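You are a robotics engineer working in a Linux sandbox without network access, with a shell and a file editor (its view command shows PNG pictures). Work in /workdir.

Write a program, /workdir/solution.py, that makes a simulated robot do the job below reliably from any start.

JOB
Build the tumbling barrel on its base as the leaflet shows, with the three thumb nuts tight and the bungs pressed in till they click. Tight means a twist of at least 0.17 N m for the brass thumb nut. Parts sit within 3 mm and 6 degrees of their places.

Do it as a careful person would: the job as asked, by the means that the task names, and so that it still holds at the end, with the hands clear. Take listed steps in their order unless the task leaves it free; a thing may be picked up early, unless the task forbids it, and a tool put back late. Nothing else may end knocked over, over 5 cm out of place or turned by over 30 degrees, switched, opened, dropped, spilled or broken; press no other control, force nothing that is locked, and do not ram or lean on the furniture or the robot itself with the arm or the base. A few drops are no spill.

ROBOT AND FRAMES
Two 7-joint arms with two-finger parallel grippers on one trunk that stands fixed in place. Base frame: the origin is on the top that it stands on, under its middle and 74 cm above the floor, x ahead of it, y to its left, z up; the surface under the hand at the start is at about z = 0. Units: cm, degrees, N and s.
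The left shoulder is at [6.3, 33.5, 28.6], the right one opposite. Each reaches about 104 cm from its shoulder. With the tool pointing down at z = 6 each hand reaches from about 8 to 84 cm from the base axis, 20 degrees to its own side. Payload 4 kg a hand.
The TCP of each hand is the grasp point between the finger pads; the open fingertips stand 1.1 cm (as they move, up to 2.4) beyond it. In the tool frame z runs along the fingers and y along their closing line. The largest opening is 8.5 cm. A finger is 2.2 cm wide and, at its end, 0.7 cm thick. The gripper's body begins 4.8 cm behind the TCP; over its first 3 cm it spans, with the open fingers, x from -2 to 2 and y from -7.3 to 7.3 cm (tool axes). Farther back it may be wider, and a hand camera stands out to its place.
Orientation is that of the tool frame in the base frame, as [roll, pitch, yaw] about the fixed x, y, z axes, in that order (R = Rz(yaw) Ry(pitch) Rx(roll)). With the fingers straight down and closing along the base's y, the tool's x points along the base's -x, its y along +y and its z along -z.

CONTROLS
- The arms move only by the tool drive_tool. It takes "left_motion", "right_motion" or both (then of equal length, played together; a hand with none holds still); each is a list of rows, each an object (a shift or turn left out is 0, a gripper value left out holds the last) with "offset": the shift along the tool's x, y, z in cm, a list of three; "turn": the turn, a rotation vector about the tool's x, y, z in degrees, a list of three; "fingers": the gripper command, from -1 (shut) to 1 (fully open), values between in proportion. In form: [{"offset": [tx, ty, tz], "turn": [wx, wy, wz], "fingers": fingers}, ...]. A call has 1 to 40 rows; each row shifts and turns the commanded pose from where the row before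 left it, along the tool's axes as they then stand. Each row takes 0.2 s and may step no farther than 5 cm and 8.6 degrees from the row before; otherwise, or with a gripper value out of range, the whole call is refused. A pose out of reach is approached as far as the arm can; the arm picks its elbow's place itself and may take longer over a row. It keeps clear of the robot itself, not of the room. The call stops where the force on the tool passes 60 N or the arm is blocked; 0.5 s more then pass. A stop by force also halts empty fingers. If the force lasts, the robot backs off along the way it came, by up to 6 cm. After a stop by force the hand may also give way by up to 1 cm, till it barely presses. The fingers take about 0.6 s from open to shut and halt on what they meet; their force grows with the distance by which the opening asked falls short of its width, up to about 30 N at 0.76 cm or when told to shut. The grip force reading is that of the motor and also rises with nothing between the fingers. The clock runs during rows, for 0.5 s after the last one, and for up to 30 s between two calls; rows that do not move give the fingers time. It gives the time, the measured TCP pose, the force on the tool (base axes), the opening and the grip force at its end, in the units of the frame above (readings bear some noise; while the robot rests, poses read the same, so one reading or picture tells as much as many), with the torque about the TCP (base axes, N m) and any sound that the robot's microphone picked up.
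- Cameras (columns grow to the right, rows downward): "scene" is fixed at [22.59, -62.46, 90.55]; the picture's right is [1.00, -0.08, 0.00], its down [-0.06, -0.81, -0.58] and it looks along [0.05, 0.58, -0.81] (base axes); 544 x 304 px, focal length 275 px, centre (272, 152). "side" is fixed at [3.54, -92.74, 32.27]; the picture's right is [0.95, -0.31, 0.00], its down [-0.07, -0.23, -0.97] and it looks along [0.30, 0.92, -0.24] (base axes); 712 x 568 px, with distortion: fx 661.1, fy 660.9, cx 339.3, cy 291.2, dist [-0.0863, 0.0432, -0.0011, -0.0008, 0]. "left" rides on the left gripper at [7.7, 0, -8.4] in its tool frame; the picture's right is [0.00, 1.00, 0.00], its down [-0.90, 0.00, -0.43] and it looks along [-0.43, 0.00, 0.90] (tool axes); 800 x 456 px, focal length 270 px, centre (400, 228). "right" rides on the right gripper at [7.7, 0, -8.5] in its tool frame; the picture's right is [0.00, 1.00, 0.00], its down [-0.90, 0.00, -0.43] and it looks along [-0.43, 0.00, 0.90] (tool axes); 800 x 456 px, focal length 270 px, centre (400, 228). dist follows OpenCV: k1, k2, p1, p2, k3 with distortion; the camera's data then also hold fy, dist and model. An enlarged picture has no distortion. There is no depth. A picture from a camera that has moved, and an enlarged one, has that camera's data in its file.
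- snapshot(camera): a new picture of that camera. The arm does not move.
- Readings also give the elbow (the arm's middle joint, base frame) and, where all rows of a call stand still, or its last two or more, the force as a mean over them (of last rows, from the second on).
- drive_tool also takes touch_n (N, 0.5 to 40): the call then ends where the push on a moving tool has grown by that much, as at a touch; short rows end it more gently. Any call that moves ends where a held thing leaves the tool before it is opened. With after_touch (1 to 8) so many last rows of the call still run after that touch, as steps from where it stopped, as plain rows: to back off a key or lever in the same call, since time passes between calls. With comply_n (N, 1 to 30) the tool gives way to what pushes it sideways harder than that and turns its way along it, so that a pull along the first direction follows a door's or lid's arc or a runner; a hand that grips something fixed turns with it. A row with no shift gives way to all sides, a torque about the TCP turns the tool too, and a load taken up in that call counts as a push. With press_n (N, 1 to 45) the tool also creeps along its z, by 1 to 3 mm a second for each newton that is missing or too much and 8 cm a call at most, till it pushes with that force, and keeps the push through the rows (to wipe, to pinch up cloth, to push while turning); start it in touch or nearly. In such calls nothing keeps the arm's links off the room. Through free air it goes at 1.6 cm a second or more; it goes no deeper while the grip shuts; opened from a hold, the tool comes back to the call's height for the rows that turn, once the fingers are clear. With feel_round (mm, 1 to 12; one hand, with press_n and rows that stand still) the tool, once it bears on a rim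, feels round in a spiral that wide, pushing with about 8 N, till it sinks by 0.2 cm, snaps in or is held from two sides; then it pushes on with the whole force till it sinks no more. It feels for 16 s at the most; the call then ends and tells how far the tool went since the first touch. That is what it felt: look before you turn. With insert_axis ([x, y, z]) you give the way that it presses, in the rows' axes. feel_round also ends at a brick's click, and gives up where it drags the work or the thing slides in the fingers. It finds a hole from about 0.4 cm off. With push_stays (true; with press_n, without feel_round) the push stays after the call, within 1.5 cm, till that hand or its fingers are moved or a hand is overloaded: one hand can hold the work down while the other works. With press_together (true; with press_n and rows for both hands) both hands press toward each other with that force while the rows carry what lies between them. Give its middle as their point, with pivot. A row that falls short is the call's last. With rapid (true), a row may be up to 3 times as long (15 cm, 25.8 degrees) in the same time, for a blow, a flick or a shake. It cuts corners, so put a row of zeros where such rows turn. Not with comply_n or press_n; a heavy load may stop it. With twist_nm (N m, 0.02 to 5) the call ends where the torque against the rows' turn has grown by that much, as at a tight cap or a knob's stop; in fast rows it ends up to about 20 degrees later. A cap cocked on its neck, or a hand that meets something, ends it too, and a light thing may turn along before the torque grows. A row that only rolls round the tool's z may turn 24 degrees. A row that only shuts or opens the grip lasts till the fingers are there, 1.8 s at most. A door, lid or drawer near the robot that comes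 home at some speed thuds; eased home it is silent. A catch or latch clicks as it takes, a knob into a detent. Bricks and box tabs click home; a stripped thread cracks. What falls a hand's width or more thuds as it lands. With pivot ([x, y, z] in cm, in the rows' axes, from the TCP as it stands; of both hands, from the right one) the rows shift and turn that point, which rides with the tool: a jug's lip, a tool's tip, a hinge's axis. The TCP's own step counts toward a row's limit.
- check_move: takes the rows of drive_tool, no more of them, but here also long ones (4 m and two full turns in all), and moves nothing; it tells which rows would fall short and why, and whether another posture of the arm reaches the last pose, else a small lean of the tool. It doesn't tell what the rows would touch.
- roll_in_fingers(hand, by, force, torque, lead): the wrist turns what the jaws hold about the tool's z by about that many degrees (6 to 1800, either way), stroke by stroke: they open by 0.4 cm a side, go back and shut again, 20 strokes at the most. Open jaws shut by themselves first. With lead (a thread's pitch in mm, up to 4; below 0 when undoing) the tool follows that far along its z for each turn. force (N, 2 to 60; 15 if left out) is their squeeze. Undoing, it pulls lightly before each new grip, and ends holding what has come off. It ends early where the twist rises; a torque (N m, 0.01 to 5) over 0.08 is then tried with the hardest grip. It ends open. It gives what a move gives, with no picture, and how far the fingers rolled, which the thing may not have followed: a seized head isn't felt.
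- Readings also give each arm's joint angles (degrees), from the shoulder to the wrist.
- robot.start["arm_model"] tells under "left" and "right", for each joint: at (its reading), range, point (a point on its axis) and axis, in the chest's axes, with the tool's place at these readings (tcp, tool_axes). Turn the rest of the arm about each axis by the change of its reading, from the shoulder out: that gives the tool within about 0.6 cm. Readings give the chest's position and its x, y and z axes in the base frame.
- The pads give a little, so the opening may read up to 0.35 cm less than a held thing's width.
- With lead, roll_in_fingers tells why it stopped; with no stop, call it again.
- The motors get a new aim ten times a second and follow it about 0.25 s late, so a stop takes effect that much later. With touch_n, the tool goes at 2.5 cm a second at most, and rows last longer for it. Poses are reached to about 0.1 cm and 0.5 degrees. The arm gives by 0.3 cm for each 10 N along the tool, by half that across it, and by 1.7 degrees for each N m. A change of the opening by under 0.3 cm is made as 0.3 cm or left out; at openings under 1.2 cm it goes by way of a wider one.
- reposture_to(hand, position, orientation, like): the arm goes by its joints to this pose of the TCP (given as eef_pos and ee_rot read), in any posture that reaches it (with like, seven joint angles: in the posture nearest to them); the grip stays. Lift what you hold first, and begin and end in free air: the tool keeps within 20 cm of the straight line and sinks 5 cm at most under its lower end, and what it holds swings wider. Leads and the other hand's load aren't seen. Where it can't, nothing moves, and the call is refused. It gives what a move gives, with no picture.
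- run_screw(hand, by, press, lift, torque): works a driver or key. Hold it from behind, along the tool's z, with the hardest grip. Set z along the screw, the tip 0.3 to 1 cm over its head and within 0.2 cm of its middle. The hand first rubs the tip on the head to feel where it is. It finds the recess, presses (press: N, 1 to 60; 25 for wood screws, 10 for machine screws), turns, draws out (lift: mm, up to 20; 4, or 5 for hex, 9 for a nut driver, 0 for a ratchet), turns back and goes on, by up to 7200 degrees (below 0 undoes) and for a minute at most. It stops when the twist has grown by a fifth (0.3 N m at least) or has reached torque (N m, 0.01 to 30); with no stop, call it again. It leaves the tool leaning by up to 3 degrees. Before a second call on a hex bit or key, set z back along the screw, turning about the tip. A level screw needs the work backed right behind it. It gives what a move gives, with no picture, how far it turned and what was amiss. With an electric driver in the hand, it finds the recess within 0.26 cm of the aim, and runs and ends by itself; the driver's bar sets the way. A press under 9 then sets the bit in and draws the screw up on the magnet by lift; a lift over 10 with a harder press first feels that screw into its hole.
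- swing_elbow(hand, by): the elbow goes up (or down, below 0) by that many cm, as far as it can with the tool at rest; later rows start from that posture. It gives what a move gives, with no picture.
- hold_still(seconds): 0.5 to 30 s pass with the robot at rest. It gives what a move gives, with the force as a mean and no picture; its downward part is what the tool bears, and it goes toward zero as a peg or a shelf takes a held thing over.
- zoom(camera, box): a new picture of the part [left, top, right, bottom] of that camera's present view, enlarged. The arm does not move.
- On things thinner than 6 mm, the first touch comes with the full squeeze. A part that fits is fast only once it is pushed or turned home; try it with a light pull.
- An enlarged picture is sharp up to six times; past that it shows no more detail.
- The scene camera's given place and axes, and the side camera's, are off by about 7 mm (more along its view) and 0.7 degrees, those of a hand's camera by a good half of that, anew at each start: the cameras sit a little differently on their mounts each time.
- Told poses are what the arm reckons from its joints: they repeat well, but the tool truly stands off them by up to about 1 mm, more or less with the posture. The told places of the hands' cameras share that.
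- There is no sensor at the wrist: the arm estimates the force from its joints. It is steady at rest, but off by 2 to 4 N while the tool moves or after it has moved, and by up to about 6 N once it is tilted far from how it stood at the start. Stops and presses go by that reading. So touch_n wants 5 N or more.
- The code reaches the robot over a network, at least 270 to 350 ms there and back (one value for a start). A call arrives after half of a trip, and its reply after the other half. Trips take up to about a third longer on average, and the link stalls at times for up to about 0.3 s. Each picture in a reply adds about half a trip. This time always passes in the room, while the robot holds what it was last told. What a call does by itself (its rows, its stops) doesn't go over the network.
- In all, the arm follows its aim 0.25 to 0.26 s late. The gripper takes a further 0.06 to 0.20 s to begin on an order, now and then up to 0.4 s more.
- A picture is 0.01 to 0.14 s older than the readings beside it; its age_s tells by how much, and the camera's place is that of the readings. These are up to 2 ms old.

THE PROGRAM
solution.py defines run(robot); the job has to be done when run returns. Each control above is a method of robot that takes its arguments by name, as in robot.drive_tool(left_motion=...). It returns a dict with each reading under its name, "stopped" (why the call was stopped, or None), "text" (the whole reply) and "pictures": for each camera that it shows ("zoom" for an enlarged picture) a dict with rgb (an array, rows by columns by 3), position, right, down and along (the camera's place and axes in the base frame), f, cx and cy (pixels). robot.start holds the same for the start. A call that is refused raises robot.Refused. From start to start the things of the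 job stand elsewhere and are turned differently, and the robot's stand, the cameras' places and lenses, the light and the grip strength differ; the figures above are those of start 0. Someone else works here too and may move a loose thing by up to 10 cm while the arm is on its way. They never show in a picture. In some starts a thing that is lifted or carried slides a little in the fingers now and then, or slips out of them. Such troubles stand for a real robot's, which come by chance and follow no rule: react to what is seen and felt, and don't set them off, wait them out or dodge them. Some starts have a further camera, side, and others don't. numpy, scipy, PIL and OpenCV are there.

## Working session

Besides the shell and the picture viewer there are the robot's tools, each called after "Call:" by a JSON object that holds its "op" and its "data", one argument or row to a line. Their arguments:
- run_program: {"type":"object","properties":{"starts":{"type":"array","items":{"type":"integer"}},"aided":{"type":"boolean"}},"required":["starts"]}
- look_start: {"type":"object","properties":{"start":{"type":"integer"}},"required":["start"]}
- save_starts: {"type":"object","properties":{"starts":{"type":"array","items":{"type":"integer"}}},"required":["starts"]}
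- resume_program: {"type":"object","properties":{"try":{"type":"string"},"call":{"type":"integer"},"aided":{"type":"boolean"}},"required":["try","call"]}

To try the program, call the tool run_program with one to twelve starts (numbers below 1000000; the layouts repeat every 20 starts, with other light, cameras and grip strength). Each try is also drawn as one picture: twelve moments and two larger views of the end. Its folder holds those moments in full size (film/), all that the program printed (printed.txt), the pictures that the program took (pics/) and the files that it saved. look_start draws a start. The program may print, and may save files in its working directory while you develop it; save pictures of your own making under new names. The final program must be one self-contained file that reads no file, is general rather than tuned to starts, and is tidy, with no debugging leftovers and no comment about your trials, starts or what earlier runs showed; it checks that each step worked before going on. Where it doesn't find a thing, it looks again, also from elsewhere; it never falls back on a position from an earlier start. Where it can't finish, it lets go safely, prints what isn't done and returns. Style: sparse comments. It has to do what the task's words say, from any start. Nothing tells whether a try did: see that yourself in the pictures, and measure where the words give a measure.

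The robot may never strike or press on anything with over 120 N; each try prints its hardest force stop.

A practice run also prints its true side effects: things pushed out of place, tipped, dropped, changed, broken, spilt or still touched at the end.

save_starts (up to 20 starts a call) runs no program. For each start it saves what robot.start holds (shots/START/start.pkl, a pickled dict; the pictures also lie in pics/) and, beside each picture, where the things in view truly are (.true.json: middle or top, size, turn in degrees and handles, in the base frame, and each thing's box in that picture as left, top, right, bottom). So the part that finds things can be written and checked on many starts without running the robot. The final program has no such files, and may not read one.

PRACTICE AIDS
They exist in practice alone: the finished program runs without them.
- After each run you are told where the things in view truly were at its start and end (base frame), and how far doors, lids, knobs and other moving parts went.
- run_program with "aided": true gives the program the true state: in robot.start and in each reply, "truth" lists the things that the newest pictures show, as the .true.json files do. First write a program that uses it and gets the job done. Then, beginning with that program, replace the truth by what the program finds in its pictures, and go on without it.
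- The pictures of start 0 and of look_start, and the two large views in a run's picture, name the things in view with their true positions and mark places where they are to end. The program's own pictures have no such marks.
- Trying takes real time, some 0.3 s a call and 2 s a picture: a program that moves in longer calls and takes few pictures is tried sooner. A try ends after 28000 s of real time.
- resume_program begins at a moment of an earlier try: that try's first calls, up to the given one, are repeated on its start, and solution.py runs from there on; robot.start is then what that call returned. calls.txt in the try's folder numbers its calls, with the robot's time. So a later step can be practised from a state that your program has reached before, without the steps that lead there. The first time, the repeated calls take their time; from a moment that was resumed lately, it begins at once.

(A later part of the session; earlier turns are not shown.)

View /workdir/tmp/a.png

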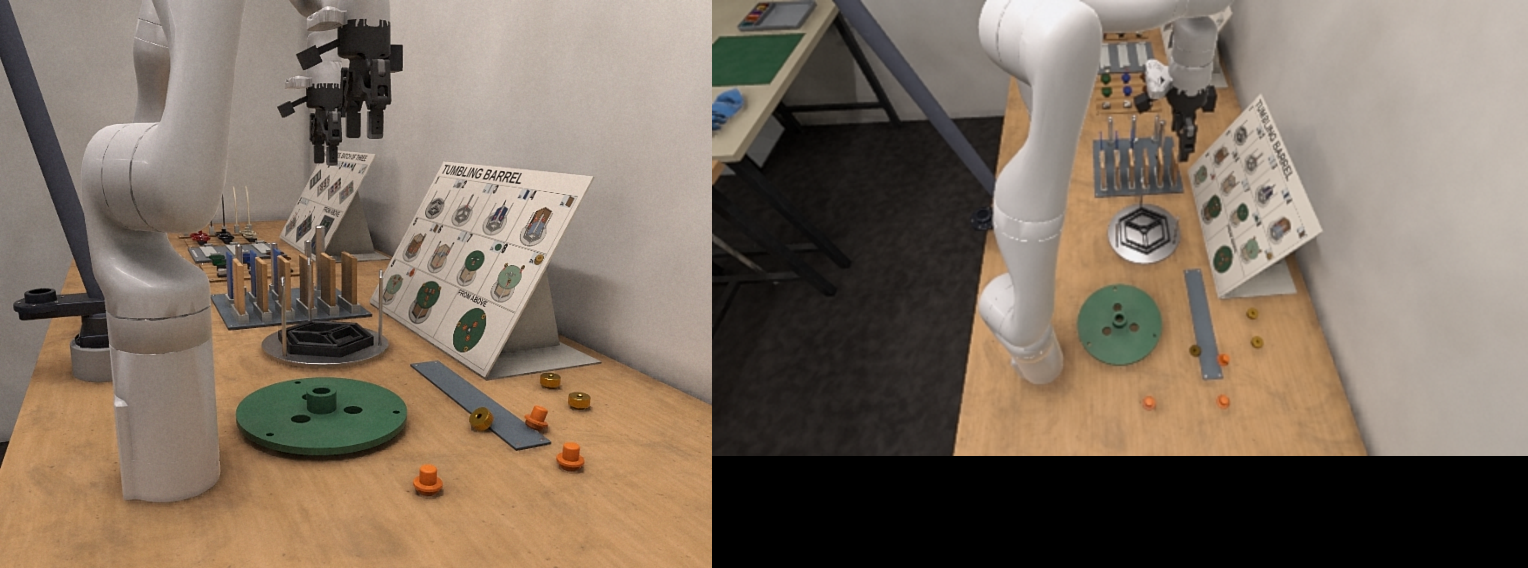

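```bash
cd /workdir && cat mk.sh && wc -l dev/src/* && cat dev/src/a_math.py dev/src/b_arm.py
```

```text
#!/bin/bash
cd /workdir
cat dev/src/*.py "$@" > solution.py && python3 -m py_compile solution.py && wc -l solution.py
  108 dev/src/a_math.py
  164 dev/src/b_arm.py
  224 dev/src/c_shapes.py
  301 dev/src/d_view.py
  536 dev/src/e_job.py
 1333 total
"""Builds the tumbling barrel on its base. Units: cm, degrees, N."""
from contextlib import suppress
from functools import cached_property, lru_cache
from itertools import combinations, dropwhile, islice, product

import cv2
import numpy as np
from scipy.ndimage import gaussian_filter1d
from scipy.optimize import least_squares
from scipy.spatial.transform import Rotation

UP = np.array([0.0, 0.0, 1.0])


class Trouble(Exception):
    """The job can't go on."""


class Setback(Exception):
    """A step went wrong and may be tried again."""


# ---------------------------------------------------------------- poses (4 x 4)

def shift(x=0.0, y=0.0, z=0.0):
    T = np.eye(4)
    T[:3, 3] = x, y, z
    return T


def turn(vector):
    T = np.eye(4)
    T[:3, :3] = cv2.Rodrigues(np.radians(np.asarray(vector, float)))[0]
    return T


def rx(angle):
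    return turn([angle, 0, 0])


def ry(angle):
    return turn([0, angle, 0])


def rz(angle):
    return turn([0, 0, angle])


def many(shifts, turns):
    poses = np.tile(np.eye(4), (len(shifts), 1, 1))
    poses[:, :3, 3], poses[:, :3, :3] = shifts, Rotation.from_rotvec(np.radians(turns)).as_matrix()
    return poses


def inverse(T):
    return np.linalg.inv(T)


def apply(T, points):
    return np.asarray(points) @ T[:3, :3].T + T[:3, 3]


def rotation(T):
    return np.degrees(Rotation.from_matrix(T[:3, :3]).as_rotvec())


def placed(point, T):
    T = T.copy()
    T[:3, 3] = point
    return T


def raised(T, z):
    return placed([T[0, 3], T[1, 3], z], T)


def wrap(angle):
    return (angle + 180) % 360 - 180


def unit(angle):
    return np.array([np.cos(np.radians(angle)), np.sin(np.radians(angle)), 0.0])


def heading(vector):
    return np.degrees(np.arctan2(vector[1], vector[0]))


def norm(vector):
    return np.linalg.norm(vector, axis=-1)


def apart(A, B):
    return norm(A[:2, 3] - B[:2, 3])


def lean(T):
    return np.degrees(np.arccos(np.clip(T[2, 2], -1, 1)))


def along(axis):
    """A turn that takes z to the axis and leaves y level."""
    return rz(heading(axis)) @ ry(np.degrees(np.arccos(np.clip(axis[2] / norm(axis), -1, 1))))


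def down(yaw, pitch=0.0):
    """Fingers down, the camera's side toward yaw; pitch swings the fingers to that side."""
    return rz(yaw) @ rx(180) @ ry(pitch)


# ---------------------------------------------------------------- arms

MOUNT = shift(7.70, 0, -8.485) @ rz(90) @ rx(-25.5)
FOCAL, CENTRE = 270.5, np.array([400.0, 228.0])
TIP = 2.43
WIDE = 8.5


def tip(opening):
    """How far the fingertips stand beyond the TCP."""
    return min(TIP, (5.68 ** 2 - (opening / 2 - 0.55) ** 2) ** 0.5 - 3.2)


class Arm:
    def __init__(self, robot, name):
        self.robot, self.name = robot, name
        self.error, self.wood, self.load, self.dropped = np.eye(4), None, None, None
        self.read_model(robot.start['arm_model'][name], np.array(robot.start['chest position']))
        self.read(robot.start)
        self.aim = self.T
        outward = 55 * np.sign(self.shoulder[1])
        self.home = shift(*(self.shoulder + 44 * unit(outward) + 7 * UP)) @ down(outward)

    def read_model(self, model, chest):
        """Straightens the told arm to get its shoulder, link lengths and joint senses."""
        T, axes, points = np.eye(4), [], []
        for axis, point, angle in zip(np.array(model['axis']), np.array(model['point']), model['at']):
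            axes.append(T[:3, :3] @ axis)
            points.append(apply(T, point) + chest)
            T = T @ shift(*point) @ turn(-angle * axis / norm(axis)) @ shift(*-point)
        self.sense = np.sign([axis[1 if i % 2 else 2] for i, axis in enumerate(axes)])
        self.flange = np.eye(4)
        self.flange[:3, :3] = np.round(T[:3, :3] @ np.array(model['tool_axes']).T)
        self.shoulder = np.array([points[0][0], points[0][1], points[1][2]])
        self.links = np.diff([points[1][2], points[3][2], points[5][2], (apply(T, model['tcp']) + chest)[2]])
        self.limit = np.array(model['range'])[:, 1]

    def joints(self, T):
        """Joint angles for a tool pose with the elbow up, or None."""
        upper, fore, hand = self.links
        wrist = T[:3, 3] - hand * T[:3, 2] - self.shoulder
        span = norm(wrist)
        bend = (span ** 2 - upper ** 2 - fore ** 2) / (2 * upper * fore)
        if abs(bend) >= 1:
            return None
        q1, q4 = heading(wrist), np.degrees(np.arccos(bend))
        q2 = np.degrees(np.arccos(wrist[2] / span) - np.arccos((span ** 2 + upper ** 2 - fore ** 2) / (2 * span * upper)))
        rest = (rz(q1) @ ry(q2 + q4)).T @ T @ self.flange.T
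        q5, q6 = heading(rest[:, 2]), lean(rest)
        q7 = heading(((rz(q5) @ ry(q6)).T @ rest)[:, 0])
        return np.array([q1, q2, 0, q4, q5, q6, q7]) * self.sense

    def strain(self, T):
        """How awkward a tool pose is; infinite out of reach."""
        q = self.joints(T)
        if q is None or min(q[3], abs(q[5])) < 12 or np.any(abs(q) > self.limit - [30, 5, 0, 2.5, 65, 4, 0]):
            return np.inf
        return ((max(0, abs(q[6]) - 80) / 40) ** 2 + max(0, q[3] - 137) / 4 + (max(0, 50 - q[3]) / 12) ** 2
                + (q[4] / 70) ** 2 + max(0, 25 - abs(q[5])) / 6)

    def read(self, reply):
        self.reply = reply
        self.T = shift(*reply[self.name + '_eef_pos'])
        self.T[:3, :3] = Rotation.from_euler('xyz', reply[self.name + '_ee_rot'], degrees=True).as_matrix()
        self.q = np.array(reply[self.name + '_joint angles'])
        self.opening = reply[self.name + '_opening']

    def drive(self, way, opening=None, step=4.8, **options):
        """Leads the commanded pose through the poses of way; False if it was stopped."""
        rows, last, free = [], self.aim, True
        for T in way:
            move = inverse(last) @ T
            count = int(max(1, np.ceil(norm(move[:3, 3]) / step), np.ceil(norm(rotation(move)) / 8.4)))
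            spin = rotation(move) / count
            rows += [{'offset': (turn(-i * spin)[:3, :3] @ move[:3, 3] / count).tolist(), 'turn': spin.tolist()}
                     for i in range(count)]
            last = T
        if opening is not None:
            rows[0]['fingers'] = float(np.clip(opening / 4.26 - 1, -1, 1))
        while rows and free:
            self.read(self.robot.drive_tool(**{self.name + '_motion': rows[:40]}, **options))
            rows, free = rows[40:], not self.reply['stopped'] and 'out of reach' not in self.reply['text']
        if 'as far along as the tool got' in self.reply['text']:
            self.aim = raised(last, self.T[2, 3])
        else:
            self.aim = last if free else self.T
        if self.load and ('left the tool' in self.reply['text'] or self.opening < 0.25):
            self.dropped, self.load = Thing(self.load.kind, self.T @ self.load.T), None
            raise Setback('it slipped out of the fingers')
        return free

    def arrived(self, T, within=0.22):
        miss = inverse(self.T) @ T
        return norm(miss[:3, 3]) < within and norm(rotation(miss)) < 4 * within

    def go(self, *way, **options):
        """A move through free air."""
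        free = self.drive(way, **options)
        if free and not self.arrived(way[-1]):
            self.aim = self.T
            free = self.drive(way[-1:]) and self.arrived(way[-1], 0.6)
        if not free:
            raise Setback('the arm was held up')

    def step(self, T, view, **options):
        """From where the view was taken to T: up before sideways, sideways before down."""
        T = T @ inverse(view.tool) @ self.aim
        corner = raised(T, self.aim[2, 3]) if T[2, 3] < self.aim[2, 3] else raised(self.aim, T[2, 3])
        return self.drive([corner, T], step=0.5, **options)

    def grip(self, opening):
        self.drive([self.aim], opening=opening)

    def roll(self, angle):
        """Screws on the nut between the fingers; True once it is tight."""
        self.read(self.robot.roll_in_fingers(hand=self.name, by=angle, force=15, torque=0.25, lead=1.0))
        self.aim = self.T
        return 'rose to the torque' in self.reply['text']

    def polar(self, T):
        """Azimuth and radius round the shoulder, height, wrist turn and lean of a tool pose."""
        radial = T[:3, 3] - self.shoulder
        local = rz(-heading(radial)) @ placed([0, 0, 0], T)
        axis = np.cross(-UP, local[:3, 2])
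        tilt = axis / max(norm(axis), 1e-9) * (180 - lean(local))
        return np.r_[heading(radial), norm(radial[:2]), T[2, 3], heading((turn(-tilt) @ local)[:, 0]), tilt]

    def way(self, T, height, bulge=0):
        """From above the hand to above T, round the shoulder and without winding the wrist past its end."""
        first, last = (self.polar(raised(end, max(height, end[2, 3]))) for end in (self.aim, T))
        wound = -self.q[6] * self.sense[6]
        first[3] = wound + wrap(first[3] - wound)
        change = last - first
        count = int(max(norm([np.radians(change[0]) * max(first[1], last[1]), abs(change[1]) + 3 * abs(bulge), change[2]]) / 4.5,
                        norm([abs(change[0] + change[3]), *change[4:]]) / 7.8)) + 2
        steps = np.linspace(first, last, count)
        steps[:, 1] += bulge * np.sin(np.linspace(0, np.pi, count))
        return [raised(shift(*(self.shoulder + radius * unit(azimuth))), z) @ rz(azimuth) @ turn(tilt) @ down(wrist)
                for azimuth, radius, z, wrist, *tilt in steps]

    def twisted(self):
        q = self.joints(self.T)
        return q is not None and max(abs(wrap(self.q - q))[[0, 2, 6]]) > 40

    def reposture(self):
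        T = self.aim
        with suppress(self.robot.Refused):
            self.read(self.robot.reposture_to(
                hand=self.name, position=T[:3, 3].tolist(), like=self.joints(self.T).tolist(),
                orientation=Rotation.from_matrix(T[:3, :3]).as_euler('xyz', degrees=True).tolist()))
        self.aim = T if self.arrived(T) else self.T

    def picture(self, points=None):
        """The whole view, or one enlarged to show the points."""
        if points is None:
            return View(self, self.robot.snapshot(camera=self.name)['pictures'][self.name])
        seen = apply(inverse(self.T @ MOUNT @ self.error), points)
        pixels = np.clip(CENTRE + FOCAL * seen[:, :2] / np.maximum(seen[:, 2:], 1e-3), 0, 2 * CENTRE)
        half = CENTRE * np.clip(np.max((np.ptp(pixels, axis=0) / 2 + 10) / CENTRE), 1 / 5, 1)
        middle = np.clip((pixels.min(0) + pixels.max(0)) / 2, half, 2 * CENTRE - half)
        box = np.clip(np.r_[middle - half, middle + half], 0, np.r_[2 * CENTRE, 2 * CENTRE])
        return View(self, self.robot.zoom(camera=self.name, box=box.tolist())['pictures']['zoom'])
```

```bash
cd /workdir && cat dev/src/c_shapes.py dev/src/d_view.py
```

```text
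# ---------------------------------------------------------------- shapes

def polygon(apothem, sides=36, first=0.0, at=(0, 0, 0)):
    reach = apothem / np.cos(np.pi / sides)
    return np.array([at + reach * unit(first + 360 * (i + 0.5) / sides) for i in range(sides)])[:, :2]


def oblong(x0, x1, y0, y1):
    return [(x0, y0), (x1, y0), (x1, y1), (x0, y1)]


def edge(a, b, face, other, sharp=True):
    """Samples of an edge: point, direction, the normals of both faces, and whether it shows face-on too."""
    a, b = np.array(a, float), np.array(b, float)
    count = 8 if sharp else int(norm(b - a)) + 2
    return [np.r_[a + (b - a) * (i + 0.5) / count, (b - a) / norm(b - a), face, other, sharp] for i in range(count)]


def ring(radius, z, face=UP, at=(0, 0, 0), upright=True):
    return [np.r_[at + radius * unit(angle) + z * UP, unit(angle + 90), face, unit(angle) if upright else face, True]
            for angle in np.arange(0, 360, 15 if radius < 3 else 5)]


def hole(radius, z, at=(0, 0, 0), face=UP):
    return ring(radius, z, face, at, upright=False)


def wall(a, b):
    """Where a black wall of the base, facing to the right of a-b, meets the bright floor."""
    face = np.cross(b - a, UP) / norm(b - a)
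    return edge(a + 0.8 * UP, b + 0.8 * UP, face, face) + edge(a + 2.2 * UP, b + 2.2 * UP, face, UP, False) * 2


class Solid:
    """An upright convex prism."""

    def __init__(self, outline, low, high):
        self.outline, self.low, self.high = np.array(outline, float), low, high
        sides = np.roll(self.outline, -1, 0) - self.outline
        normals = sides[:, ::-1] * [1, -1] / norm(sides)[:, None]
        self.normals = np.r_[np.c_[normals, np.zeros(len(normals))], [UP, -UP]]
        self.depths = np.r_[np.sum(normals * self.outline, 1), high, -low]
        self.corners = np.array([[*corner, z] for z in (low, high) for corner in self.outline])

    def beyond(self, points):
        return points @ self.normals.T - self.depths

    def edges(self):
        (low, high), faces, found = np.split(self.corners, 2), self.normals[:-2], []
        for i in range(len(faces)):
            found += edge(low[i], high[i], faces[i - 1], faces[i], len(faces) < 9)
            if len(faces) < 9:
                found += edge(low[i - 1], low[i], faces[i - 1], -UP) + edge(high[i - 1], high[i], faces[i - 1], UP)
        return found


class Cylinder(Solid):
    def __init__(self, radius, low, high, at=(0, 0, 0)):
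        super().__init__(polygon(radius, at=at), low, high)
        self.rims = ring(radius, low, -UP, at) + ring(radius, high, UP, at)

    def edges(self):
        return super().edges() + self.rims


class Kind:
    """A sort of thing, standing on its origin.

    To mount a part, the fingertips take it at the height level, where it is width wide. It meets its seat entry above
    its place. holds are the yaws and widths at which a fallen one can be pinched, and stations the heights.
    hues bounds its red-green and green-blue against the bench's."""

    def __init__(self, name, solids, width=0.0, level=0.0, entry=1.4, symmetry=360, yaws=(0,), holds=None, stations=None,
                 hues=None, marks=(), plain=False):
        self.name, self.solids, self.width, self.level, self.entry = name, solids, width, level, entry
        self.turns, self.yaws, self.hues, self.holds = range(0, 360, symmetry), yaws, hues, holds or {0: width}
        self.corners = np.concatenate([solid.corners for solid in solids])
        self.height, self.radius = self.corners[:, 2].max(), norm(self.corners[:, :2]).max()
        self.stations = stations or np.linspace(1.3, self.height - 1.3, 5)
        self.edges = np.array([*marks, *([] if plain else sum((solid.edges() for solid in solids), []))])

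    def grasp(self, yaw, pitch):
        cos, sin, _ = unit(pitch)
        return shift(z=self.level + cos + 0.8 * abs(sin)) @ down(yaw, pitch) @ shift(z=1 - tip(self.width))


class Thing:
    def __init__(self, kind, T):
        self.kind, self.T, self.doubted = kind, T, False

    def at(self, height=0.5):
        return apply(self.T, height * self.kind.height * UP)

    def corners(self):
        return apply(self.T, self.kind.corners)

    def square_up(self):
        """Of the poses that look the same, takes the handiest."""
        if not self.kind.hues and lean(self.T) > 90:
            self.T = self.T @ shift(z=self.kind.height) @ ry(180)
        if len(self.kind.turns) > 6:
            self.T = placed(self.T[:3, 3], along(self.T[:3, 2]))

    def is_at(self, T):
        return (norm(self.at() - Thing(self.kind, T).at()) < 0.45
                and any(norm(rotation(inverse(T @ rz(a)) @ self.T)) < 10 for a in self.kind.turns))

    def distance(self, points):
        """From the points to the thing, counting all that lies under it as solid."""
        local = apply(inverse(self.T), points)
        if self.T[2, 2] > 0.9:
            local = local[(norm(local[:, :2]) < self.kind.radius + 3) & (local[:, 2] < self.kind.height + 3)]
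        return min(solid.beyond(local)[:, solid.normals @ self.T[2, :3] > -0.5].max(1).min(initial=3.0)
                   for solid in self.kind.solids)

    def hides(self, eye, points):
        local, hidden = apply(inverse(self.T), np.r_[[eye], points]), np.zeros(len(points), bool)
        for solid in self.kind.solids:
            depths = solid.beyond(local) + 0.02
            start, end = depths[0], depths[1:]
            open_ = ~((start > 0) & (end > 0)).any(1)
            crossing = start / (start - end[open_] + 1e-12)
            hidden[open_] |= (np.where(start > 0, crossing, 0).max(1) < np.where(end[open_] > 0, crossing, 1).min(1))
        return hidden


def base_kind():
    solids, marks = [Cylinder(9.7, 0, 0.8), Solid(polygon(1.13, 6, 30), 0.8, 2.2)], ring(9.7, 0.8)
    for angle in range(0, 360, 60):
        out, side = unit(angle), unit(angle + 90)
        solids.append(Solid([(r * out + s * r * side / 3 ** 0.5)[:2] for r, s in ((4.77, -1), (6.5, -1), (6.5, 1), (4.77, 1))], 0.8, 2.2))
        marks += wall(6.5 * out - 3.5 * side, 6.5 * out + 3.5 * side) + wall(4.77 * out + 1.9 * side, 4.77 * out - 1.9 * side)
    for angle in THIRDS:
        out, side = -unit(angle), 0.58 * unit(angle - 90)
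        solids += [Solid([(r * out + s * side)[:2] for r, s in ((1, -1), (5.2, -1), (5.2, 1), (1, 1))], 0.8, 2.2),
                   Cylinder(0.3, 0.8, 12.4, -8.5 * out)]
        marks += wall(1.6 * out - side, 4.6 * out - side) + wall(4.6 * out + side, 1.6 * out + side)
        marks += hole(0.22, 12.4, -8.5 * out)[::3]
    return Kind('base', solids, symmetry=120, marks=marks, plain=True)


def leaflet_lines():
    """The rim of the sloping leaflet and the rules between its rows; y is up."""
    up, face, side = unit(60), unit(150), UP
    lines = [(s * up + z * side, s * up + (z + 14) * side) for s in (0.5, 9.8, 18.8, 31) for z in (-21, -7, 7)]
    lines += [(s * up + z * side, (s + 7.5) * up + z * side) for s in (1, 8.5, 16, 23.5) for z in (-21, 21)]
    return sum((edge(a, b, face, face) for a, b in lines), [])


THIRDS = (90, 210, 330)
AXLE = Kind('axle', [Solid(polygon(0.8, 6, 30), 0.15, 13.85), Solid(polygon(0.65, 6, 30), 0, 14)], 1.6, 8.5, symmetry=60,
            holds={0: 1.6, 30: 1.72})
VANE = Kind('vane', [Solid(oblong(-2, 2, -0.25, 0.25), 0.03, 9.8)], 0.5, 6.0, symmetry=180, holds={0: 0.5, 90: 4.0})
STAVE = Kind('stave', [Solid([(-2.94, -0.4), (2.94, -0.4), (3.4, 0.4), (-3.4, 0.4)], 0, 10)], 0.8, 8.5, yaws=(0, 180),
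             holds={0: 0.8, 90: 6.7, 180: 0.8, 270: 6.7})
TUBE = Kind('tube', [Cylinder(0.7, 0.03, 10)], 1.4, 5.2, 11.6, 15)
PLATE = Kind('plate', [Solid(polygon(6.45, 6), 0, 0.8), Cylinder(9.7, 0.8, 1.6), Cylinder(1.7, 1.6, 3.8)],
             3.4, 1.75, 4.8, 120, range(90, 210, 15), dict.fromkeys(range(0, 120, 30), 3.4), [3.0], ((-2, -0.3), (-0.33, 0.3)),
             sum((hole(0.45, 1.6, 8.5 * unit(angle)) + hole(1.05, 1.6, 3.6 * unit(angle)) for angle in THIRDS), []))
NUT = Kind('nut', [Cylinder(0.7, 0, 0.45), Cylinder(1.25, 0.45, 1.5)], 2.5, 0.5, 0.8, 15, stations=[0.95, 1.35],
           hues=((-0.25, 0.3), (0.2, 3)), marks=hole(0.4, 1.5) + hole(0.4, 0, face=-UP))
BUNG = Kind('bung', [Cylinder(0.88, 0, 0.2), Cylinder(1.05, 0.2, 0.7), Cylinder(1.34, 0.7, 0.97), Cylinder(0.78, 0.97, 2.36)],
            1.6, 1.18, 0.7, 15, holds={0: 2.7}, stations=[0.9, 1.35], hues=((0.22, 0), (2, 3)))
BASE = base_kind()
ROD = Kind('rod', [Cylinder(0.3, 9, 12.3), Cylinder(0.22, 12.3, 12.4)])
LEAFLET = Kind('leaflet', [Solid([(0, 0), (19.5, 0), (15.6, 27)], -21, 21)], plain=True, marks=leaflet_lines())
FITTINGS = Kind('fittings', [Solid(oblong(8.7, 13, -38.7, -12), 0, 0.4), Solid(oblong(37.8, 60, -90, 90), 0, 90)], plain=True)
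COLUMN = Kind('column', [Cylinder(4.8, 0, 36)])
BENCH = (-41, -59), (37, 47)

# Where the parts stand in the rack, and where they go on the base.
STOCK = ([(AXLE, shift(7.5, 9.5, 0.6) @ rz(90))] + [(VANE, shift(x, 9.5, 0.6) @ rz(90)) for x in (-1, -5.5, -10)]
         + [(STAVE, shift(x, 0, 0.6) @ rz(-90)) for x in (10, 6, 2, -2, -6, -10)]
         + [(TUBE, shift(x, 16.4, 0.6)) for x in (7, 0, -7)])
STEPS = [(AXLE, [shift(z=0.8)]),
         (VANE, [rz(angle) @ shift(3.24, 0, 0.8) for angle in (30, 150, 270)]),
         (STAVE, [rz(angle - 90) @ shift(0, 5.6, 0.8) for angle in (0, 60, 120)]),
         (STAVE, [rz(angle - 90) @ shift(0, 5.6, 0.8) for angle in (180, 240, 300)]),
         (TUBE, [rz(angle) @ shift(8.5, 0, 0.8) for angle in THIRDS]),
         (PLATE, [shift(z=10.0)]),
         (NUT, [rz(angle) @ shift(8.5, 0, 11.6) for angle in THIRDS]),
         (BUNG, [rz(angle) @ shift(3.6, 0, 10.9) for angle in THIRDS])]


def holder(kind, T):
    x, y = abs(kind.corners[:, :2]).max(0) + 0.45
    return Solid(apply(T, np.c_[oblong(-x, x, -y, y), np.zeros(4)])[:, :2], 0.6, 2.6)


RACK = Kind('rack', [Solid(oblong(-12.7, 12.7, -4.8, 18.8), 0, 0.6)] + [holder(kind, T) for kind, T in STOCK])
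STOCKED = Kind('stocked rack', RACK.solids + [Solid(apply(T, np.c_[kind.solids[0].outline, 0 * kind.solids[0].outline[:, 0]])[:, :2],
                                                    0.6, 0.6 + kind.height) for kind, T in STOCK], plain=True,
               marks=RACK.solids[0].edges() + [np.r_[apply(T, row[:3]), (row[3:12].reshape(3, 3) @ T[:3, :3].T).ravel(), row[12]]
                                               for kind, T in STOCK for row in kind.edges[::2] if row[2] > 2.2])
BASE_TOPS = np.r_[BASE.edges[BASE.edges[:, 2] == 2.2][::2], hole(9.7, 0.8)[::2]]
RACK_TOPS = STOCKED.edges[abs(STOCKED.edges[:, 2] - 10.5) < 0.15]


@lru_cache(64)
def hand_points(opening):
    """Points on the skin of the gripper, its camera and the wrist, in the tool frame; the fingers may yet close a little."""
    h, end, points = opening / 2, tip(max(opening - 1.2, 0)), []
    outline = [(0.75, h, end), (0.75, h + 0.7, end), (1.1, h + 0.7, end - 0.4), (0.8, h + 1.35, end - 0.7), (0.8, h + 1.35, end - 2.7),
               (1.35, h + 3.2, end - 4.5), (1.35, 6.4 + h / 4, -6.4), (1.95, 6.4 + h / 4, -8.3), (1.95, 3.75, -10)]
    for a, b in zip(np.array(outline), np.array(outline[1:])):
        for point in np.linspace(a, b, int(norm(b - a) / 0.7) + 2):
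            points += [point * [x, y, 1] for x in (-1, 0, 1) for y in (-1, 1)]
    points += [(x, y * h, end - z) for x in (-1.1, 1.1) for y in (-1, 1) for z in (0.4, 1.2, 2, 2.8, 3.7)]
    points += [(x, y, -4.8) for x in (-1.95, 0, 1.95) for y in np.linspace(-5, 5, 11)]
    for x0, x1, y, z in ((-3.75, 3.75, 3.75, -7.5), (-5.5, -3.2, 2.5, -8.3), (3.7, 9.9, 1.4, -8.0), (3.7, 9.9, 1.4, -11.9),
                         (0, 7.9, 4.7, -14)):
        points += [(u, v, z) for u in np.linspace(x0, x1, 8) for v in np.linspace(-y, y, 7)]
    points += [4.6 * unit(angle) - z * UP for angle in range(0, 360, 30) for z in range(13, 35, 3)]
    return np.array(points, float)


def fingers(tool, opening):
    """Both fingers as things that hide part of a picture."""
    h = opening / 2 + 0.07 if opening > 0.3 else -0.1
    kind = Kind('finger', [Solid(oblong(h, h + 1.4, -2.5, tip(opening) + 0.1), -1.2, 1.2),
                           Solid([(h, -1.3), (h / 3 + 0.5, -7), (7 + h / 4, -7), (h + 3.4, -1.8), (h + 1.5, 0)], -1.9, 1.9)], plain=True)
    return [Thing(kind, tool @ rz(side) @ rx(90)) for side in (90, -90)]


# ---------------------------------------------------------------- pictures

WAYS = 12


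class View:
    def __init__(self, arm, picture):
        self.arm, self.rgb = arm, np.asarray(picture['rgb'], np.float32)
        self.size = np.array(self.rgb.shape[1::-1])
        self.f, self.centre = picture['f'], np.array([picture['cx'], picture['cy']]) - 0.5
        self.told = shift(*picture['position'])
        self.told[:3, :3] = Rotation.from_matrix(np.array([picture['right'], picture['down'], picture['along']]).T).as_matrix()
        self.tool = self.told @ inverse(MOUNT)
        self.fingers = fingers(self.tool, arm.opening)
        self.tone = np.log(self.rgb + 25)

    @property
    def camera(self):
        return self.told @ self.arm.error

    def project(self, points, camera=None):
        seen = apply(inverse(self.camera if camera is None else camera), points)
        return self.centre + self.f * seen[..., :2] / np.maximum(seen[..., 2:], 1e-3)

    @property
    def eye(self):
        return self.camera[:3, 3]

    def rays(self, pixels):
        rays = np.insert((pixels - self.centre) / self.f, 2, 1, -1) @ self.camera[:3, :3].T
        return rays / norm(rays)[..., None]

    def cast(self, pixel, z):
        """Where the ray through a pixel is at the height z."""
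        ray = self.rays(pixel)
        return self.eye + ray * (z - self.eye[2]) / min(ray[2], -1e-3)

    def inside(self, pixels):
        return np.all((pixels > 4) & (pixels < self.size - 5), -1)

    def shows(self, points, things=()):
        shown = self.inside(self.project(points))
        for thing in [*self.fingers, *things]:
            shown[shown] = ~thing.hides(self.eye, points[shown])
        return shown

    def outline(self, thing, others=()):
        """The visible samples of a thing's edges and their directions, in its own frame."""
        edges, eye = thing.kind.edges, apply(inverse(thing.T), self.eye)
        one, other = (np.sum(edges[:, i:i + 3] * (eye - edges[:, :3]), 1) > 0 for i in (6, 9))
        edges = edges[(one != other) | (one & (edges[:, 12] > 0))]
        edges = edges[self.shows(apply(thing.T, edges[:, :3]), {thing, *others})]
        return edges[:, :3], edges[:, 3:6]

    def across(self, points, directions):
        """The pixels of edge samples and the unit normals of the edges there."""
        pixels = self.project(points)
        along = self.project(points + 0.01 * directions) - pixels
        return pixels, along[..., ::-1] * [1, -1] / (norm(along)[..., None] + 1e-9)

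    @cached_property
    def hues(self):
        return -np.diff(np.log(cv2.GaussianBlur(self.rgb, (0, 0), 0.8) + 10))

    def hues_at(self, points):
        return self.hues[tuple(self.project(points).astype(int).T[::-1])]

    def patches(self, kind):
        """The middle pixel and the area of each patch that has the kind's colour."""
        mask = cv2.inRange(self.hues - self.arm.wood, *kind.hues)
        mask = cv2.morphologyEx(mask, cv2.MORPH_CLOSE, np.ones((3, 3), np.uint8))
        _, _, stats, middles = cv2.connectedComponentsWithStats(mask)
        return [(middle, area) for middle, area in zip(middles[1:], stats[1:, 4]) if area > 20]

    @cached_property
    def contours(self):
        """Edge pixels, and the direction across them in steps of 180 / WAYS degrees."""
        soft = cv2.GaussianBlur(self.tone, (0, 0), 1.0)
        gx, gy = cv2.Sobel(soft, -1, 1, 0) * 125, cv2.Sobel(soft, -1, 0, 1) * 125
        floor = max(9, 2.2 * np.median(np.hypot(gx, gy).max(2)))
        on = cv2.Canny(gx.astype(np.int16), gy.astype(np.int16), floor, 2 * floor, L2gradient=True) > 0
        return on, np.angle(np.sum((gx + 1j * gy) ** 2, 2)) * WAYS / (2 * np.pi)

    @cached_property
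    def gaps(self):
        on, way = self.contours
        return np.array([cv2.distanceTransform(np.uint8(~on | (abs((way - i + WAYS / 2) % WAYS - WAYS / 2) > 1.1)), cv2.DIST_L2, 3)
                         for i in range(WAYS)])

    @cached_property
    def strokes(self):
        """The rays through both ends of each straight edge."""
        found = [cv2.HoughLinesP(np.uint8(gaps == 0), 1, np.radians(0.5), 20, minLineLength=30, maxLineGap=5) for gaps in self.gaps]
        return self.rays(np.concatenate([lines.reshape(-1, 2, 2) for lines in found if lines is not None]))

    def gap(self, pixels, normals):
        """How far the pixels are from an edge that runs their way."""
        way = np.round(np.arctan2(normals[..., 1], normals[..., 0]) * WAYS / np.pi).astype(int) % WAYS
        column, row = (np.clip(pixels[..., i] + 0.5, 0, self.size[i] - 1).astype(int) for i in (0, 1))
        return self.gaps[way, row, column]

    def nearest_edge(self, pixels, normals, slack):
        """The signed distance to the edge near each pixel, and how clear it is (0 to 1)."""
        steps = np.arange(-12, 12.1, 0.5)
        grid = (pixels[:, None, None] + normals[:, None, None] * steps[:, None, None]
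                + normals[:, None, None, ::-1] * [1, -1] * np.arange(-2, 3)[:, None]).astype(np.float32)
        tones = cv2.remap(self.tone, grid.reshape(len(pixels), -1, 2), None, cv2.INTER_LINEAR, borderMode=cv2.BORDER_REPLICATE)
        slope = 2 * norm(gaussian_filter1d(tones.reshape(*grid.shape[:3], 3).mean(2), 2, 1, order=1))
        before, here, after = slope[:, :-2], slope[:, 1:-1], slope[:, 2:]
        clear = np.where((here > before) & (here >= after), here ** 2 / (here ** 2 + 0.025 ** 2), 0)
        best = np.arange(len(pixels)), np.argmax(clear * here ** 0.3 * np.exp(-(steps[1:-1] / slack[:, None]) ** 2 / 8), 1)
        bend = np.minimum(before[best] - 2 * here[best] + after[best], -1e-6)
        return steps[1:-1][best[1]] + np.clip(0.25 * (before[best] - after[best]) / bend, -1, 1), clear[best]


def moves(points, pivot):
    """How the points shift with each cm and degree that the frame pivot moves: 6 x n x 3."""
    axes = pivot[:3, :3].T[:, None]
    return np.r_[axes + 0 * points, np.radians(np.cross(axes, points - pivot[:3, 3]))]


def moved(T, pivot, by):
    return pivot @ shift(*by[:3]) @ turn(by[3:]) @ inverse(pivot) @ T


def roam(thing, views, spread, others, pivot):
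    """A random search, ever narrower, for the move that lays a thing's edges on those in the views."""
    random, tracks = np.random.default_rng(0), []
    for view in views:
        points, directions = view.outline(thing, others)
        points = apply(thing.T, points)
        pixels, normals = view.across(points, directions @ thing.T[:3, :3].T)
        flow = (view.project(points + 0.01 * moves(points, pivot) * spread[:, None, None]) - pixels) * 100
        tracks.append((view, pixels, normals, flow))
    reach = np.median(np.concatenate([norm(norm(flow).T) for *_, flow in tracks] + [[1]]))
    trials = random.uniform(-1, 1, (2500, 6))
    for width in np.geomspace(0.25, min(0.06, 0.7 / reach), 7):
        score = sum(np.sum(1 / (1 + (view.gap(pixels + np.tensordot(trials, flow, 1), normals) / (1.2 + 0.4 * width * reach)) ** 2), 1)
                    for view, pixels, normals, flow in tracks) * (1 - 0.02 * np.sum(trials ** 2, 1))
        best = trials[np.argsort(-score)[:40]]
        trials = np.repeat(best, 15, 0) + random.normal(0, 1, (600, 6)) * random.uniform(0.2, 1, (600, 1)) * width
        trials = np.r_[best, trials + 0.6 * (random.permutation(trials) - random.permutation(trials)) * (random.random((600, 1)) < 0.4)]
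        trials = np.clip(trials, -1.2, 1.2)
    return best[0] * spread


def fit(thing, views, spread, others=(), pivot=None):
    """The pose, within spread (cm and degrees in the frame pivot), at which a thing's edges meet those
    in the views, and the share of them that do."""
    pivot, spread = placed(thing.at(), thing.T) if pivot is None else pivot, np.array(spread, float)
    others = [other for other in others if other is not thing]
    by, share = roam(thing, views, spread, others, pivot), 0.0
    for turn_ in range(6):
        T = moved(thing.T, pivot, by)
        if turn_ % 3 == 0:
            outlines = [(view, *view.outline(Thing(thing.kind, T), others)) for view in views]
        rows = []
        for view, points, directions in outlines:
            if len(points):
                points = apply(T, points)
                pixels, normals = view.across(points, directions @ T[:3, :3].T)
                slack = np.hypot(0.7, 0.025 * view.f / norm(points - view.eye))
                miss, clear = view.nearest_edge(pixels, normals, slack)
                slopes = np.sum((view.project(points + 0.01 * moves(points, pivot)) - pixels) * normals, 2).T * 100
                rows.append(np.c_[slopes * spread / slack[:, None], miss / slack, clear])
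        if sum(map(len, rows)) < 15:
            return thing.T, 0.0
        slopes, miss, clear = np.split(np.concatenate(rows), [6, 7], 1)
        weight = clear / (1 + (miss / 1.5) ** 2) ** 2
        by = by + spread * np.linalg.solve(slopes.T @ (weight * slopes) + 4 * np.eye(6), (slopes.T @ (weight * miss))[:, 0] - 4 * by / spread)
        share = weight.mean()
    return moved(thing.T, pivot, by), share


def best_fit(kind, guesses, views, others, pivot=None):
    """The best fit from guesses (pose, spread, handicap) and its share of edges met."""
    fits = [(*fit(Thing(kind, T), views, spread, others, pivot), handicap) for T, spread, handicap in guesses]
    return max(fits, key=lambda found: found[1] - found[2], default=(None, 0.0))[:2]


def sweep(tops, views, yaws):
    """Lays edges that all lie at one height everywhere on the table; the pose that meets most edges in the views."""
    pitch, pad, corner, cells = 0.5, 70, np.array([5, -100]), (140, 320)
    grid = np.dstack([*(corner[:, None, None] + pitch * np.indices(cells)), np.full(cells, tops[:, 2].mean())])
    met, seen = np.zeros((WAYS, *cells), np.float32), np.full(cells, 0.3)
    for view in views:
        shown = view.shows(grid.reshape(-1, 3)).reshape(cells)
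        slack = 0.7 * view.f / norm(grid[shown] - view.eye)
        seen += shown
        for way in range(WAYS):
            met[way, shown] += np.exp(-(view.gap(*view.across(grid[shown], unit(way * 180 / WAYS))) / slack) ** 2)
    met = np.pad((met - 0.7 * met.mean(0)) / seen, ((0, 0), (pad, pad), (pad, pad))).astype(np.float32)
    found = []
    for yaw in yaws:
        spots = np.round(apply(rz(yaw), tops[:, :3])[:, :2] / pitch).astype(int) + pad
        ways = np.round((heading(tops[:, 3:6].T) + yaw) * WAYS / 180).astype(int) % WAYS
        score = sum(met[way, i:i + cells[0], j:j + cells[1]] for way, (i, j) in zip(ways, spots)) / len(tops)
        found.append((score.max(), yaw, *grid.reshape(-1, 3)[score.argmax(), :2]))
    score, yaw, x, y = max(found)
    return shift(x, y) @ rz(yaw), score


def crossing(kind, views, near):
    """Where the rays through the kind's patches meet that pass closest to a point; None without two of them."""
    rows = []
    for view in views:
        offs = [np.eye(3) - np.outer(ray, ray) for ray in (view.rays(pixel) for pixel, _ in view.patches(kind))]
        off = min(offs, key=lambda off: norm(off @ (near - view.eye)), default=None)
        if offs and norm(off @ (near - view.eye)) < kind.radius + 2:
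            rows.append(np.c_[off, off @ view.eye])
    if len(rows) > 1:
        return np.linalg.lstsq(*np.hsplit(np.concatenate(rows), [3]), rcond=None)[0][:, 0]


def edges_met(views, points, directions, slack):
    """For edge samples in space, how well the views bear each out, and how many views it falls into."""
    met, shown = 0, 0
    for view in views:
        pixels, normals = view.across(points, directions)
        inside = view.inside(pixels)
        met = met + inside * np.exp(-(view.gap(pixels, normals) * norm(points - view.eye) / view.f / slack) ** 2)
        shown = shown + inside
    return met, shown


def stray_lines(views, things, length):
    """The ends of straight edges in space that the views agree on and that belong to no known thing."""
    lines = []
    for one, other in combinations(views, 2):
        planes = np.cross(*other.strokes.transpose(1, 0, 2))
        ends = one.eye + (planes @ (other.eye - one.eye) / (one.strokes @ planes.T + 1e-12))[..., None] * one.strokes[:, :, None]
        ends = ends.transpose(0, 2, 1, 3)
        sights = ends.mean(2) - other.eye
        between = np.sum(np.cross(other.strokes[:, 0], sights) * np.cross(sights, other.strokes[:, 1]), 2) > 0
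        spans, heights = norm(ends[:, :, 1] - ends[:, :, 0]), ends[..., 2]
        lines.append(ends[between & (spans > 2.5) & (spans < 1.1 * length) & (heights.min(2) > 0.15) & (heights.max(2) < 17)])
    lines = np.concatenate(lines)
    points, spans = np.linspace(lines[:, 0], lines[:, 1], 9), lines[:, 1] - lines[:, 0]
    met, shown = edges_met(views, points, spans + 0 * points, 0.15)
    score = (met.sum(0) - 15) / np.maximum(shown.sum(0), 27) * norm(spans) ** 0.5
    found = []
    for i in np.argsort(-score)[:600]:
        if (all(norm(points[4, i] - line.mean(0)) > 0.5 for line in found)
                and not any(thing.distance(points[4:5, i]) < 0.2 and thing.distance(points[1:2, i]) < 0.2 for thing in things)):
            found.append(lines[i])
    return found[:40]


def agreement(kind, poses, views, slack):
    """For many poses of a convex kind, the share of its edges that the views bear out."""
    edges, met, shown = kind.edges[::2], 0, 0
    for view in views:
        eyes = np.einsum('mji,mj->mi', poses[:, :3, :3], view.eye - poses[:, :3, 3])
        one, other = (eyes @ edges[:, i:i + 3].T > np.sum(edges[:, i:i + 3] * edges[:, :3], 1) for i in (6, 9))
        pose, sample = np.nonzero((one != other) | (one & (edges[:, 12] > 0)))
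        points, directions = (np.einsum('kij,kj->ki', poses[pose, :3, :3], edges[sample, i:i + 3]) for i in (0, 3))
        here, inside = edges_met([view], points + poses[pose, :3, 3], directions, slack)
        met, shown = met + np.bincount(pose, here, len(poses)), shown + np.bincount(pose, inside, len(poses))
    return met / (shown + 20)


def pick_out(kind, views, things):
    """The likeliest poses of a long part that lies anyhow among known things."""
    random, outline, guesses = np.random.default_rng(0), kind.solids[0].outline, []
    for a, b in stray_lines(views, things, kind.height):
        play = abs(kind.height - norm(b - a)) / 2
        poses = placed((a + b) / 2, along(b - a)) @ many(np.zeros((300, 3)), random.uniform(0, 360, (300, 1)) * UP)
        poses = poses @ many(np.c_[-random.choice(outline, 300), random.uniform(-play, play, 300)], np.zeros((300, 3)))
        for slack in (0.5, 0.35, 0.2):
            score = agreement(kind, poses @ shift(z=-kind.height / 2), views, slack)
            best = poses[np.argsort(-score)[:10]]
            poses = np.r_[best, np.repeat(best, 12, 0) @ many(*random.normal(0, slack, (2, 120, 3)) * [[[0.5, 0.5, 1]], [[4, 4, 15]]])]
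        part = Thing(kind, best[0] @ shift(z=-kind.height / 2))
        core = apply(part.T, np.linspace(0.2, 0.8, 7)[:, None] * kind.height * UP)
        if part.corners()[:, 2].min() > -0.5 and all(thing.distance(core) > 0 for thing in things):
            guesses.append((score.max(), part.T))
    return [T for _, T in sorted(guesses, key=lambda guess: -guess[0])[:6]]


def calibrate(arm, views, base, others):
    """Finds how the camera truly sits on the hand, and the base, from views of the base. Returns the share of edges met."""
    marks, seen, shares = np.array([[*corner, 1.5] for corner in polygon(6, 6)]), [], []
    for view in views:
        T, _ = fit(base, [view], (1.8, 1.8, 0.7, 0.6, 0.6, 5), others, base.T)
        T, share = fit(Thing(BASE, T), [view], (0.1, 0.1, 0.3, 1, 1, 0.5), others, T)
        shares.append(share)
        seen.append(view.project(apply(T, marks)))

    def poses(x):
        return shift(*x[:3]) @ turn(x[3:6]), base.T @ shift(*x[6:8]) @ rz(x[8])

    def misses(x):
        error, T = poses(x)
        return np.r_[x / 4, np.ravel([(view.project(apply(T, marks), view.told @ error) - pixels) * (share > 0.5)
                                      for view, pixels, share in zip(views, seen, shares)])]

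    found = least_squares(misses, np.zeros(9), loss='soft_l1')
    arm.error, base.T = poses(found.x)
    return shares, np.abs(found.fun[9:]).mean()
```

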